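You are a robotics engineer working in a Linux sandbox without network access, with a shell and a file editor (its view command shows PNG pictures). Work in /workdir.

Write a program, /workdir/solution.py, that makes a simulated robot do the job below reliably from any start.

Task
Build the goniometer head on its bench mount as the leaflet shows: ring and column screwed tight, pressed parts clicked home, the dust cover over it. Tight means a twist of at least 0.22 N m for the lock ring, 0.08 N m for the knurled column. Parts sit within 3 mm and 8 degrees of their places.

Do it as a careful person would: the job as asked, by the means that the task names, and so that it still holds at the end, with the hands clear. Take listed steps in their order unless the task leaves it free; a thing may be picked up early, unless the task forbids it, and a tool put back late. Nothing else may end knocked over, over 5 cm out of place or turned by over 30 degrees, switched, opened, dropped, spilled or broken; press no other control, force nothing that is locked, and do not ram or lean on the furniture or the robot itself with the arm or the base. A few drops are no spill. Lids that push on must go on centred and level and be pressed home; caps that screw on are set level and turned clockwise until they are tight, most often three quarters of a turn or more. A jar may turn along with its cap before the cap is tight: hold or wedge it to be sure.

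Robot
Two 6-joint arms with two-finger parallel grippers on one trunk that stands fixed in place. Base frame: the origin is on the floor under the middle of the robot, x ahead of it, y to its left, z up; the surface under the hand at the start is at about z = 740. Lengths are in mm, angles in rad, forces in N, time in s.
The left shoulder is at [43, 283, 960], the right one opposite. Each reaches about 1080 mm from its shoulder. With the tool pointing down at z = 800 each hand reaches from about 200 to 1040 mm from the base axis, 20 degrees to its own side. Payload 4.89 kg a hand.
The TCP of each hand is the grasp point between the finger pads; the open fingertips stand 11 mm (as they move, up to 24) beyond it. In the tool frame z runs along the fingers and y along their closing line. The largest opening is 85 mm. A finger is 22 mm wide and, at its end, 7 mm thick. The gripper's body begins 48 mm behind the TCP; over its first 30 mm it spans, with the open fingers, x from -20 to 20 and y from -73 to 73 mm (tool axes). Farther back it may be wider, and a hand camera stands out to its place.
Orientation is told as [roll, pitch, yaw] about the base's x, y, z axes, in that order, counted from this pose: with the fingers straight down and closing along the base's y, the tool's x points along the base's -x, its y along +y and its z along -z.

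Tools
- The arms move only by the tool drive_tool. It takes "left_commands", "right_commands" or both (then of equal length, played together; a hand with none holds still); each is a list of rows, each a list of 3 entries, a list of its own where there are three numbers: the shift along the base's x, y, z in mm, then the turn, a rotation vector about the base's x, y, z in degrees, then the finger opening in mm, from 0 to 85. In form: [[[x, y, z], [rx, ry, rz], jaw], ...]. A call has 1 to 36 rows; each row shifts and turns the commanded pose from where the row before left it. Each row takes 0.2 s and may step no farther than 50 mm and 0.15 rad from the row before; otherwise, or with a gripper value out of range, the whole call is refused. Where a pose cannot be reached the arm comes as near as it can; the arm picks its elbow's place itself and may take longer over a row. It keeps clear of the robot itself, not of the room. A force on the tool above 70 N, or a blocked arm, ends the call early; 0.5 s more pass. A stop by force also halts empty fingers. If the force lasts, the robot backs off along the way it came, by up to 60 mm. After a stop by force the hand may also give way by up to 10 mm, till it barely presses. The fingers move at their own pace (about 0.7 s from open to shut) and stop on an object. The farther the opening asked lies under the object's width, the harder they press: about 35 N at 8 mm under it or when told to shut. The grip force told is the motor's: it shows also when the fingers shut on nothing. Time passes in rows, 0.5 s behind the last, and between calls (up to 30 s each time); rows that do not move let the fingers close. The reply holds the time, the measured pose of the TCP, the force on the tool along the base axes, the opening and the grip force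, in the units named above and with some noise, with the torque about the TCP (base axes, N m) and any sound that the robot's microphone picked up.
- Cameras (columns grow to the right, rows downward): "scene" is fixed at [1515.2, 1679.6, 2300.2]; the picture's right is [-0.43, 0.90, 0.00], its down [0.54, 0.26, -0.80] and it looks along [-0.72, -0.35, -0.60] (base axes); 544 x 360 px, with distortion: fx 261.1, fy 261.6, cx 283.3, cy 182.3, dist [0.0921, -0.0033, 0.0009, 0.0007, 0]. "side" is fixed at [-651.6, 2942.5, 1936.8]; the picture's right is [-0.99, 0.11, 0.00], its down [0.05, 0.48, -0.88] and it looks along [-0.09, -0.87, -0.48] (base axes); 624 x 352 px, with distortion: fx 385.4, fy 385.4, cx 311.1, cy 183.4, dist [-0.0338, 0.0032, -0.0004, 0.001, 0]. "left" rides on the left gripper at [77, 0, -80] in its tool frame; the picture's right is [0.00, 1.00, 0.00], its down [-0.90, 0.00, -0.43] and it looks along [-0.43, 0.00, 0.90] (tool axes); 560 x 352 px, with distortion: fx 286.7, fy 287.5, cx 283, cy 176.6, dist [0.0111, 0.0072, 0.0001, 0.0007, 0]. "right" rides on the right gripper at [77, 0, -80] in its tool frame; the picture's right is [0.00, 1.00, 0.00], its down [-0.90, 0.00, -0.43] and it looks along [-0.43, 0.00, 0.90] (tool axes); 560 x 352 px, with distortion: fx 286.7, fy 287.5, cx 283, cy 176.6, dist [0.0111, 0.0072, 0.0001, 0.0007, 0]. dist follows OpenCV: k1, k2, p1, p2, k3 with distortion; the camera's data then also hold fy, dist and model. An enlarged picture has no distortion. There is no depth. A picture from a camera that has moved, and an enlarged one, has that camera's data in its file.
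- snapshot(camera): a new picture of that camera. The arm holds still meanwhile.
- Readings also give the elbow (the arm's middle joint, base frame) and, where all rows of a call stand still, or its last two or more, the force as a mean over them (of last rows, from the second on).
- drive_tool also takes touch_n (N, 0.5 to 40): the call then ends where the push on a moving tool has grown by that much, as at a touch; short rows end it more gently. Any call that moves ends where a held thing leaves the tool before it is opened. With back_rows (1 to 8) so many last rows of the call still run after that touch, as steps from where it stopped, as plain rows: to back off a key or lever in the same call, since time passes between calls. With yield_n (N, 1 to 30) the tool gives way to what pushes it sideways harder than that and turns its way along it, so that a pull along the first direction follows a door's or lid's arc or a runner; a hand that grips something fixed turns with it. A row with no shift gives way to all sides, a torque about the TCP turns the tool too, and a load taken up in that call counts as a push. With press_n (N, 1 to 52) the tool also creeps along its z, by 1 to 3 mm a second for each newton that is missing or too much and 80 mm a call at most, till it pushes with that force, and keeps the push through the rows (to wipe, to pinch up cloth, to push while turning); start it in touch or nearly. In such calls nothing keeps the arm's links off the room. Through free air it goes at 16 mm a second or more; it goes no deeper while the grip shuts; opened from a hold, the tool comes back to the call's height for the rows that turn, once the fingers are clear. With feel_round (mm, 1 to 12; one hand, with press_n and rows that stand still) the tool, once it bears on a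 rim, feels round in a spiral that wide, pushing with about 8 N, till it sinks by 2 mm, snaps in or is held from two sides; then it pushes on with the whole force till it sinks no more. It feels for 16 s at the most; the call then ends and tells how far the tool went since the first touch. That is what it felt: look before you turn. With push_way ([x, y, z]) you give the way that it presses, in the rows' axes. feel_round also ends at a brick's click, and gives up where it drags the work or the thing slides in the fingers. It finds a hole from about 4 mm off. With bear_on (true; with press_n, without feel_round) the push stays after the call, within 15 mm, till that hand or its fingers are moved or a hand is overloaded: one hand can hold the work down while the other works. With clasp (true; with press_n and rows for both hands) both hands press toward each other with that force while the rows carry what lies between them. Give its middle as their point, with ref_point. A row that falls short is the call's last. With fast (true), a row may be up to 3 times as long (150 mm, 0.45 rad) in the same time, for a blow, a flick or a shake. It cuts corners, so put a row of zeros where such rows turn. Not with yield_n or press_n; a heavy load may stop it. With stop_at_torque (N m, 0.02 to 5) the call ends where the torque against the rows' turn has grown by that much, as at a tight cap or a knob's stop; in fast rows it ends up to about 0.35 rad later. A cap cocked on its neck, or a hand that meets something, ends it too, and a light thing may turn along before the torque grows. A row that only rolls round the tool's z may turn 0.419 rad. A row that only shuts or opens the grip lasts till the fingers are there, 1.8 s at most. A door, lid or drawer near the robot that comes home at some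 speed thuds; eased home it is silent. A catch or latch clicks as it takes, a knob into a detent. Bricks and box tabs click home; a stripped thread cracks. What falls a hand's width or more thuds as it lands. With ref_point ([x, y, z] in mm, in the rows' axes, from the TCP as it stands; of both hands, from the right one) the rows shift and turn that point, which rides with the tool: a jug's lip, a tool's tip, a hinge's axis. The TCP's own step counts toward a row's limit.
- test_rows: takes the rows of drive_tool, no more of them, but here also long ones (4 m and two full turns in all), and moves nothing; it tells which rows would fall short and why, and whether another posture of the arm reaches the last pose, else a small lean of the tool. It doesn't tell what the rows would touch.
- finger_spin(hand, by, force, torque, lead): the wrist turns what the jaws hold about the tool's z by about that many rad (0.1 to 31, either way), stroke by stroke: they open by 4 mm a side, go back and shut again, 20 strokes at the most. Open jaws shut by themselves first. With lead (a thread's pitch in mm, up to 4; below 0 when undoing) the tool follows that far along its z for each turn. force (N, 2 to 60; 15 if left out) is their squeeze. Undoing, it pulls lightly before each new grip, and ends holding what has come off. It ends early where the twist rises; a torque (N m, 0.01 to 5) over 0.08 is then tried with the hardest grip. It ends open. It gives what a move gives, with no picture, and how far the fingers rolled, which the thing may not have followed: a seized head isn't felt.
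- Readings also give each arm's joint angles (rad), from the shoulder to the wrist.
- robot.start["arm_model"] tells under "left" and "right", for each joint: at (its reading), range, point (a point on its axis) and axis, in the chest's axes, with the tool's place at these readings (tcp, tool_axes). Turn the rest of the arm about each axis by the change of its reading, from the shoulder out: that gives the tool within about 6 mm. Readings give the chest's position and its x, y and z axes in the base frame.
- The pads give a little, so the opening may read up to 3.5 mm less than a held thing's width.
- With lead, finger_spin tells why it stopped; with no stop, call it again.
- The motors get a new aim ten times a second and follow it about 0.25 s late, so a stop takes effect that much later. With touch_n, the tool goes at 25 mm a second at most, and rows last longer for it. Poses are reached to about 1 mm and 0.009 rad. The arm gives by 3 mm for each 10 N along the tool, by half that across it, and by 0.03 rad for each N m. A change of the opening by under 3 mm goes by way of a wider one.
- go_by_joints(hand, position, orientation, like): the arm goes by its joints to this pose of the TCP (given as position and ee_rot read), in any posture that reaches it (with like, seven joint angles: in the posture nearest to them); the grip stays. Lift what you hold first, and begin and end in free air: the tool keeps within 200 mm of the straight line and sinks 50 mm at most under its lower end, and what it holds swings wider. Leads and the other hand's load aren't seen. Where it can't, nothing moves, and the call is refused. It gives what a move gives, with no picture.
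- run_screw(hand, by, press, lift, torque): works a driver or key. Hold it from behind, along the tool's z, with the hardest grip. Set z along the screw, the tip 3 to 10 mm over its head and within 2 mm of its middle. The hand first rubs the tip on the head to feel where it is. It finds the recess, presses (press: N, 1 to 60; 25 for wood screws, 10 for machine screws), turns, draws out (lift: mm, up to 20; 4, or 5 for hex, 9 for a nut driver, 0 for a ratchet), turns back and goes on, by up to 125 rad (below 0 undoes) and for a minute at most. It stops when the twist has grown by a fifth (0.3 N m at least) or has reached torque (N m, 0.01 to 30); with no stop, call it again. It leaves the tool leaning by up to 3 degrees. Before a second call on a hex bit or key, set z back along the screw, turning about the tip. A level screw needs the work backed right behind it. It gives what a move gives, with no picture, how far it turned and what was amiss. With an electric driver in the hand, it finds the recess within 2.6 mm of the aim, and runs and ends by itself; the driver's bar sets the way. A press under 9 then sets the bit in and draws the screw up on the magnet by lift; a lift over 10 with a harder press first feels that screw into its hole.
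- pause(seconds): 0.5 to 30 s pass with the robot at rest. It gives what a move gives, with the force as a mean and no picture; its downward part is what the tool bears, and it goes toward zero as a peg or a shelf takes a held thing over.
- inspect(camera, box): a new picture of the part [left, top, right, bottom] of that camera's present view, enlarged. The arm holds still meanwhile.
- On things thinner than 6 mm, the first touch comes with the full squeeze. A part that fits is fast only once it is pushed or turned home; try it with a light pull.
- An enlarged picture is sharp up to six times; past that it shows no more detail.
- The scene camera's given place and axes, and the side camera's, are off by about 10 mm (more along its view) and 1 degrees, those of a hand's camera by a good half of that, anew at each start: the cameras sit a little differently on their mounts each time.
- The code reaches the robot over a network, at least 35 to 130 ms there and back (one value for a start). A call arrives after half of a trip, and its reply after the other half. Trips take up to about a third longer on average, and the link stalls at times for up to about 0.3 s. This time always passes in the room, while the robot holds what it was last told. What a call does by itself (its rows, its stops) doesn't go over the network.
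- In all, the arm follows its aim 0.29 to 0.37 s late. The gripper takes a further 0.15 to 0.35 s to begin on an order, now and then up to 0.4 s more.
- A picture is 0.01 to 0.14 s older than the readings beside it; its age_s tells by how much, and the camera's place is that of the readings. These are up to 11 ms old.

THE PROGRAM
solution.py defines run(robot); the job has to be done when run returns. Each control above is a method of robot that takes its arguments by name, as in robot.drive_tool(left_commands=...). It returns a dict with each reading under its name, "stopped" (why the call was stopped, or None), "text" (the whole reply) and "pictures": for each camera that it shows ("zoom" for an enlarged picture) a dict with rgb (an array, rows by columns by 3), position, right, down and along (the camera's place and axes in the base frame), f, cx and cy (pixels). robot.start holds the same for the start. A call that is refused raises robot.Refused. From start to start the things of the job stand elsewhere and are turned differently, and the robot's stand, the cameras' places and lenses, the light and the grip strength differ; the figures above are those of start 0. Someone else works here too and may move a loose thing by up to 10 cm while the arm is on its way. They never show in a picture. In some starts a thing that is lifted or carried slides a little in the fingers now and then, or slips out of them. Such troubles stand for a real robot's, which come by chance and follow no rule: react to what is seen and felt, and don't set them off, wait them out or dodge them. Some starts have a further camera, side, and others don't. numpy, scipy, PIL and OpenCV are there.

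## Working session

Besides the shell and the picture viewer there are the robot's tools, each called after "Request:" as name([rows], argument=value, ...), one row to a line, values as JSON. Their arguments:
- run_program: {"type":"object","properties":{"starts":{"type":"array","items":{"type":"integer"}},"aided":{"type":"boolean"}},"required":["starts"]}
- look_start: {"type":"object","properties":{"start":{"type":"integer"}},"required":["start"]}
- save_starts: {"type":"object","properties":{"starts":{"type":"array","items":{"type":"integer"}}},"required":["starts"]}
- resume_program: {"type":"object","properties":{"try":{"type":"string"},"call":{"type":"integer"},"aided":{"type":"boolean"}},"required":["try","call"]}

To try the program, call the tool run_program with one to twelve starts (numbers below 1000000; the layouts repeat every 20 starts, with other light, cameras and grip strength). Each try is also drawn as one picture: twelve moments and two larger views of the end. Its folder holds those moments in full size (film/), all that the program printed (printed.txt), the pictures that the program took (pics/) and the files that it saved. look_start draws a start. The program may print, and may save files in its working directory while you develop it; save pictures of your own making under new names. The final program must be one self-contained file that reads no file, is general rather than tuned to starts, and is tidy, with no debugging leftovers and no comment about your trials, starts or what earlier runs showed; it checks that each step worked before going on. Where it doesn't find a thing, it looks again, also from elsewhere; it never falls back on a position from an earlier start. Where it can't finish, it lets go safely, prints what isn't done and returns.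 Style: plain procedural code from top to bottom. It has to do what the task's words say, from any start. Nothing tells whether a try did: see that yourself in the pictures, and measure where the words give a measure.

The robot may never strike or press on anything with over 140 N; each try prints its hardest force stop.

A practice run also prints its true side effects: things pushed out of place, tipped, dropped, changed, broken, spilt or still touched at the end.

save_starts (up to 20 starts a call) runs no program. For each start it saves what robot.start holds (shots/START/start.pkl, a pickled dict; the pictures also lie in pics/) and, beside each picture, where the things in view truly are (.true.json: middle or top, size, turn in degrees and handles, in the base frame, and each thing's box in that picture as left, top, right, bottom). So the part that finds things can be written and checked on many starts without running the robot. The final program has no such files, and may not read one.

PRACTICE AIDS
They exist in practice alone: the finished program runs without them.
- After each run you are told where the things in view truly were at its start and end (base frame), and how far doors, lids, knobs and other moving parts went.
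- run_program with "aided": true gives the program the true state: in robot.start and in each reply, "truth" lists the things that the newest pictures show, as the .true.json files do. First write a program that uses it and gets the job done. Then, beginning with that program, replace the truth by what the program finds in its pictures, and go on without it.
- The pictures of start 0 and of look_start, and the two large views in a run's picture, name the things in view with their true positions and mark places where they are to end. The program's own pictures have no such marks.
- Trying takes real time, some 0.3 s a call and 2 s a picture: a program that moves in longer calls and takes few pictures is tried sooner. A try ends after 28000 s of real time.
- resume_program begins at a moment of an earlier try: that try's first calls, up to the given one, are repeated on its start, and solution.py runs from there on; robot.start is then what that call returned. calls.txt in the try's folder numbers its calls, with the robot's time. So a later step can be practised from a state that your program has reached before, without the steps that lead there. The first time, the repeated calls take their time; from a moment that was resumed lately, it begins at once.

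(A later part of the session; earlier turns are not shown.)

Request:
run_program(starts=[444,445,446,449])

```text
start 444: the program ran to its end; ended at 836 s after 497 calls; force stops 0; side effects: none; picture: runs/038_start444/film.png
truly, at the start (base frame, mm): head base middle [448.0, 164.0, 760.0], turned 59.0 degrees; lower slide middle [576.0, 176.0, 757.0], turned -5.0 degrees; upper slide middle [659.0, -100.0, 758.0], turned -24.0 degrees; orange sample pin middle [520.0, -280.0, 771.0], turned -90.0 degrees; dust cover middle [377.0, -258.0, 820.0], turned -15.0 degrees; lock ring middle [684.0, 121.0, 756.0], turned 120.0 degrees; rail plate middle [457.0, 1.0, 754.0], turned 176.0 degrees; stop pin middle [711.0, 47.0, 763.0], turned 75.0 degrees; knurled column middle [715.0, -7.0, 763.0], turned 83.0 degrees; bench mount middle [570.0, -30.0, 767.0], turned -90.0 degrees; goniometer head board middle [590.0, -30.0, 752.0], turned -90.0 degrees; goniometer head leaflet middle [852.0, 37.0, 873.0], turned -91.0 degrees
truly, at the end (base frame, mm): head base middle [570.0, -30.0, 795.0], turned -89.0 degrees; lower slide middle [566.0, -30.0, 821.0], turned -92.0 degrees; upper slide middle [570.0, -30.0, 833.0], turned -93.0 degrees; orange sample pin middle [569.0, -30.0, 880.0], turned -83.0 degrees; dust cover middle [569.0, -31.0, 840.0], turned -16.0 degrees; lock ring middle [570.0, -31.0, 782.0], turned 85.0 degrees; rail plate middle [570.0, -26.0, 811.0], turned -91.0 degrees; stop pin middle [548.0, -30.0, 832.0], turned 71.0 degrees; stop pin middle [570.0, -9.0, 820.0], turned 88.0 degrees; knurled column middle [570.0, -30.0, 850.0], turned 80.0 degrees; pin cup middle [570.0, -30.0, 866.0], turned 97.0 degrees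; bench mount middle [570.0, -31.0, 767.0], turned -91.0 degrees; goniometer head board middle [590.0, -30.0, 752.0], turned -90.0 degrees; goniometer head leaflet middle [852.0, 37.0, 873.0], turned -91.0 degrees; laundry basket middle [435.0, 725.0, 785.0], turned 0.0 degrees; teal t-shirt middle [328.0, 722.0, 764.0]
ring: tight at 0.41 N m
rail: clicked home
pin1: clicked home
upper: it has left the fingers
pin2: clicked home
column: tight at 0.17 N m
cup: clicked home
The head is built and covered.

start 445: the program ran to its end; ended at 754 s after 472 calls; force stops 0; side effects: none; picture: runs/038_start445/film.png
truly, at the start (base frame, mm): head base middle [604.0, -155.0, 763.0], turned -88.0 degrees; lower slide middle [555.0, 192.0, 757.0], turned -112.0 degrees; upper slide middle [738.0, 268.0, 758.0], turned 137.0 degrees; orange sample pin middle [570.0, -280.0, 771.0], turned -90.0 degrees; dust cover middle [719.0, -255.0, 828.0], turned -109.0 degrees; lock ring middle [744.0, 15.0, 756.0], turned 38.0 degrees; rail plate middle [478.0, -80.0, 747.0], turned -10.0 degrees; stop pin middle [721.0, 135.0, 763.0], turned 86.0 degrees; stop pin middle [699.0, -117.0, 763.0], turned 119.0 degrees; knurled column middle [681.0, -153.0, 763.0], turned 69.0 degrees; bench mount middle [620.0, -30.0, 767.0], turned -90.0 degrees; goniometer head board middle [640.0, -30.0, 752.0], turned -90.0 degrees; goniometer head leaflet middle [893.0, -45.0, 873.0], turned -89.0 degrees
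truly, at the end (base frame, mm): head base middle [619.0, -30.0, 795.0], turned -90.0 degrees; lower slide middle [615.0, -29.0, 821.0], turned -92.0 degrees; upper slide middle [619.0, -30.0, 833.0], turned 87.0 degrees; orange sample pin middle [618.0, -29.0, 880.0], turned -93.0 degrees; dust cover middle [619.0, -30.0, 840.0], turned -110.0 degrees; lock ring middle [619.0, -30.0, 782.0], turned 21.0 degrees; rail plate middle [619.0, -26.0, 811.0], turned -91.0 degrees; stop pin middle [619.0, -8.0, 820.0], turned 8.0 degrees; stop pin middle [598.0, -29.0, 832.0], turned 117.0 degrees; knurled column middle [619.0, -30.0, 850.0], turned 83.0 degrees; pin cup middle [619.0, -30.0, 866.0], turned -103.0 degrees; bench mount middle [619.0, -30.0, 767.0], turned -91.0 degrees; goniometer head board middle [640.0, -30.0, 752.0], turned -90.0 degrees; goniometer head leaflet middle [893.0, -45.0, 873.0], turned -89.0 degrees; teal t-shirt middle [379.0, 722.0, 764.0]; laundry basket middle [485.0, 725.0, 785.0], turned 0.0 degrees
ring: tight at 0.43 N m
rail: clicked home
pin1: clicked home
pin2: clicked home
column: tight at 0.21 N m
cup: clicked home
The head is built and covered.

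start 446: the program ran to its end; ended at 851 s after 483 calls; force stops 0; side effects: none; picture: runs/038_start446/film.png
truly, at the start (base frame, mm): head base middle [769.0, 219.0, 763.0], turned -116.0 degrees; lower slide middle [565.0, 156.0, 757.0], turned 90.0 degrees; upper slide middle [495.0, 119.0, 755.0], turned 130.0 degrees; orange sample pin middle [570.0, -280.0, 771.0], turned -90.0 degrees; dust cover middle [732.0, -189.0, 828.0], turned 168.0 degrees; lock ring middle [610.0, 73.0, 756.0], turned 74.0 degrees; rail plate middle [498.0, 223.0, 753.0], turned -139.0 degrees; stop pin middle [495.0, -227.0, 746.0], turned 90.0 degrees; stop pin middle [790.0, -82.0, 746.0], turned 90.0 degrees; knurled column middle [525.0, 6.0, 763.0], turned -161.0 degrees; pin cup middle [670.0, -362.0, 747.0], turned -102.0 degrees; bench mount middle [620.0, -30.0, 767.0], turned -90.0 degrees; goniometer head board middle [640.0, -30.0, 752.0], turned -90.0 degrees
truly, at the end (base frame, mm): head base middle [621.0, -30.0, 795.0], turned -90.0 degrees; lower slide middle [617.0, -30.0, 821.0], turned -92.0 degrees; upper slide middle [620.0, -30.0, 833.0], turned -93.0 degrees; orange sample pin middle [621.0, -30.0, 880.0], turned -108.0 degrees; dust cover middle [620.0, -31.0, 840.0], turned 167.0 degrees; lock ring middle [621.0, -31.0, 782.0], turned 44.0 degrees; rail plate middle [621.0, -26.0, 811.0], turned -91.0 degrees; stop pin middle [599.0, -29.0, 832.0], turned -17.0 degrees; stop pin middle [621.0, -9.0, 820.0], turned 82.0 degrees; knurled column middle [620.0, -30.0, 850.0], turned -167.0 degrees; pin cup middle [620.0, -30.0, 866.0], turned -27.0 degrees; bench mount middle [621.0, -31.0, 767.0], turned -91.0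 degrees; goniometer head board middle [640.0, -30.0, 752.0], turned -90.0 degrees; goniometer head leaflet middle [906.0, -57.0, 873.0], turned -92.0 degrees; teal t-shirt middle [379.0, 722.0, 764.0]; laundry basket middle [485.0, 725.0, 785.0], turned 0.0 degrees
truly, parts that move: brown carton back top flap turns from 90 (shut) to 0 (open) degrees: 0 at the start, 0 to 0 on the way, 0 at the end; brown carton front top flap turns from 90 (shut) to 0 (open) degrees: 0 at the start, 0 to 0 on the way, 0 at the end
ring: tight at 0.45 N m
rail: clicked home
pin1: clicked home
pin2: clicked home
column: tight at 0.19 N m
cup: clicked home
The head is built and covered.

start 449: the program ran to its end; ended at 868 s after 517 calls; force stops 0; side effects: none; picture: runs/038_start449/film.png
truly, at the start (base frame, mm): head base middle [662.0, 151.0, 763.0], turned -112.0 degrees; lower slide middle [773.0, 147.0, 757.0], turned -140.0 degrees; upper slide middle [582.0, 327.0, 758.0], turned 125.0 degrees; orange sample pin middle [620.0, -230.0, 771.0], turned -90.0 degrees; dust cover middle [854.0, -281.0, 824.0], turned 57.0 degrees; lock ring middle [706.0, 288.0, 756.0], turned -33.0 degrees; rail plate middle [777.0, 255.0, 755.0], turned -71.0 degrees; stop pin middle [614.0, 115.0, 763.0], turned 52.0 degrees; stop pin middle [573.0, -308.0, 746.0], turned 180.0 degrees; knurled column middle [620.0, -284.0, 763.0], turned -28.0 degrees; pin cup middle [804.0, 5.0, 755.0], turned 131.0 degrees; bench mount middle [670.0, 20.0, 767.0], turned -90.0 degrees; goniometer head board middle [690.0, 20.0, 752.0], turned -90.0 degrees
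truly, at the end (base frame, mm): head base middle [670.0, 19.0, 795.0], turned -89.0 degrees; lower slide middle [666.0, 20.0, 821.0], turned -92.0 degrees; upper slide middle [669.0, 20.0, 833.0], turned -92.0 degrees; orange sample pin middle [669.0, 20.0, 880.0], turned -89.0 degrees; dust cover middle [670.0, 19.0, 840.0], turned 56.0 degrees; lock ring middle [670.0, 19.0, 782.0], turned 162.0 degrees; rail plate middle [670.0, 23.0, 811.0], turned -91.0 degrees; stop pin middle [670.0, 41.0, 820.0], turned -54.0 degrees; stop pin middle [648.0, 20.0, 832.0], turned -84.0 degrees; knurled column middle [669.0, 20.0, 850.0], turned -29.0 degrees; pin cup middle [669.0, 20.0, 866.0], turned 127.0 degrees; bench mount middle [670.0, 19.0, 767.0], turned -91.0 degrees; goniometer head board middle [690.0, 20.0, 752.0], turned -90.0 degrees; goniometer head leaflet middle [943.0, 34.0, 873.0], turned -90.0 degrees
truly, parts that move: brown carton back bottom flap turns from 90 (shut) to 0 (open) degrees: 0 at the start, 0 to 0 on the way, 0 at the end
ring: tight at 0.44 N m
rail: clicked home
pin1: it has been moved
pin1: clicked home
pin2: clicked home
column: tight at 0.20 N m
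cup: clicked home
The head is built and covered.
```

```bash
cd /workdir; md5sum solution.py
```

```text
4320256a95f3449089c323f2076b6fbf  solution.py
```

View /workdir/runs/037_start454/film.png

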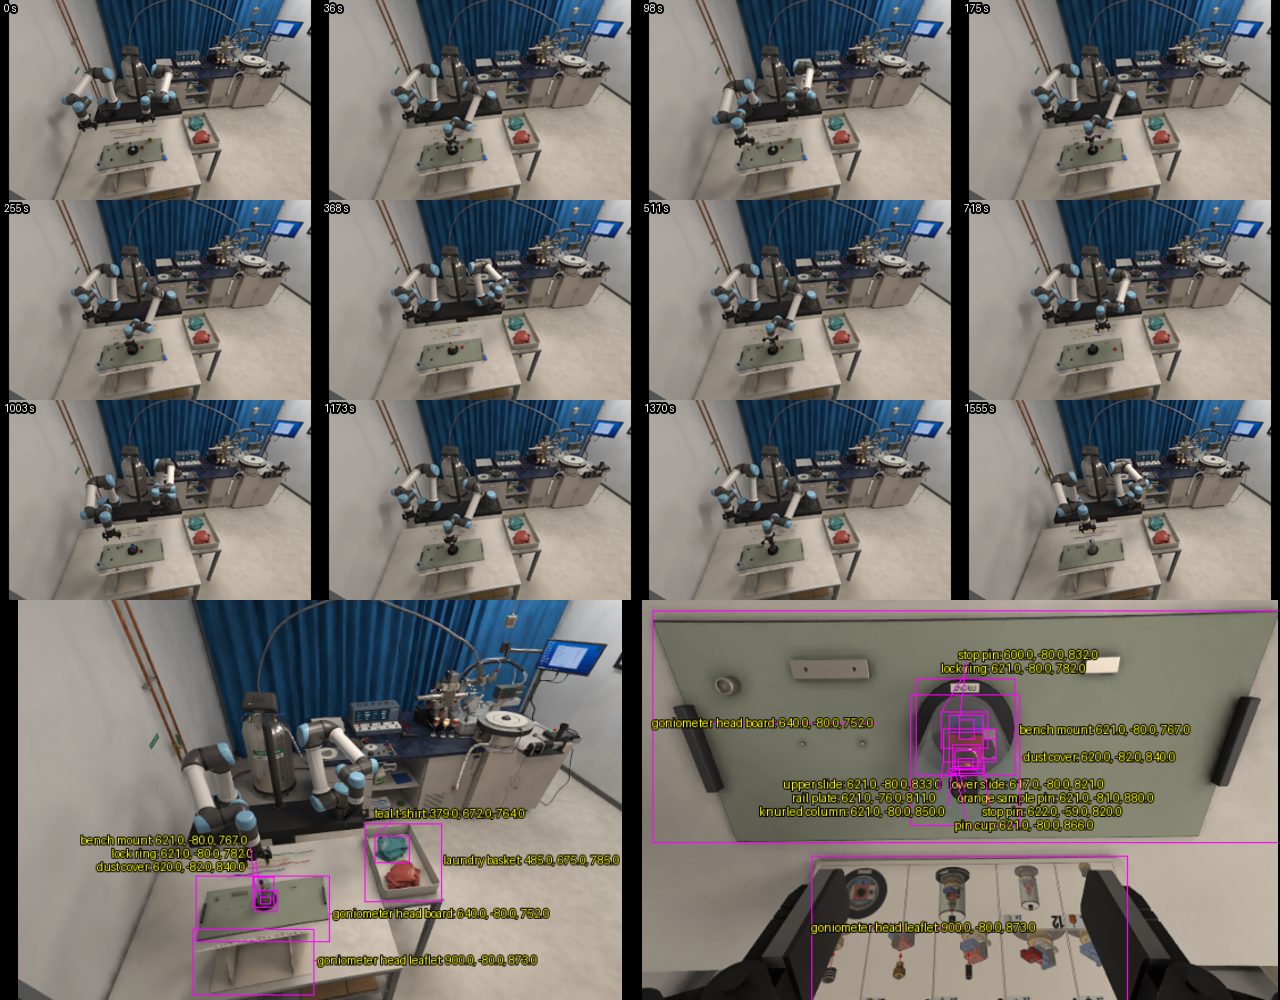

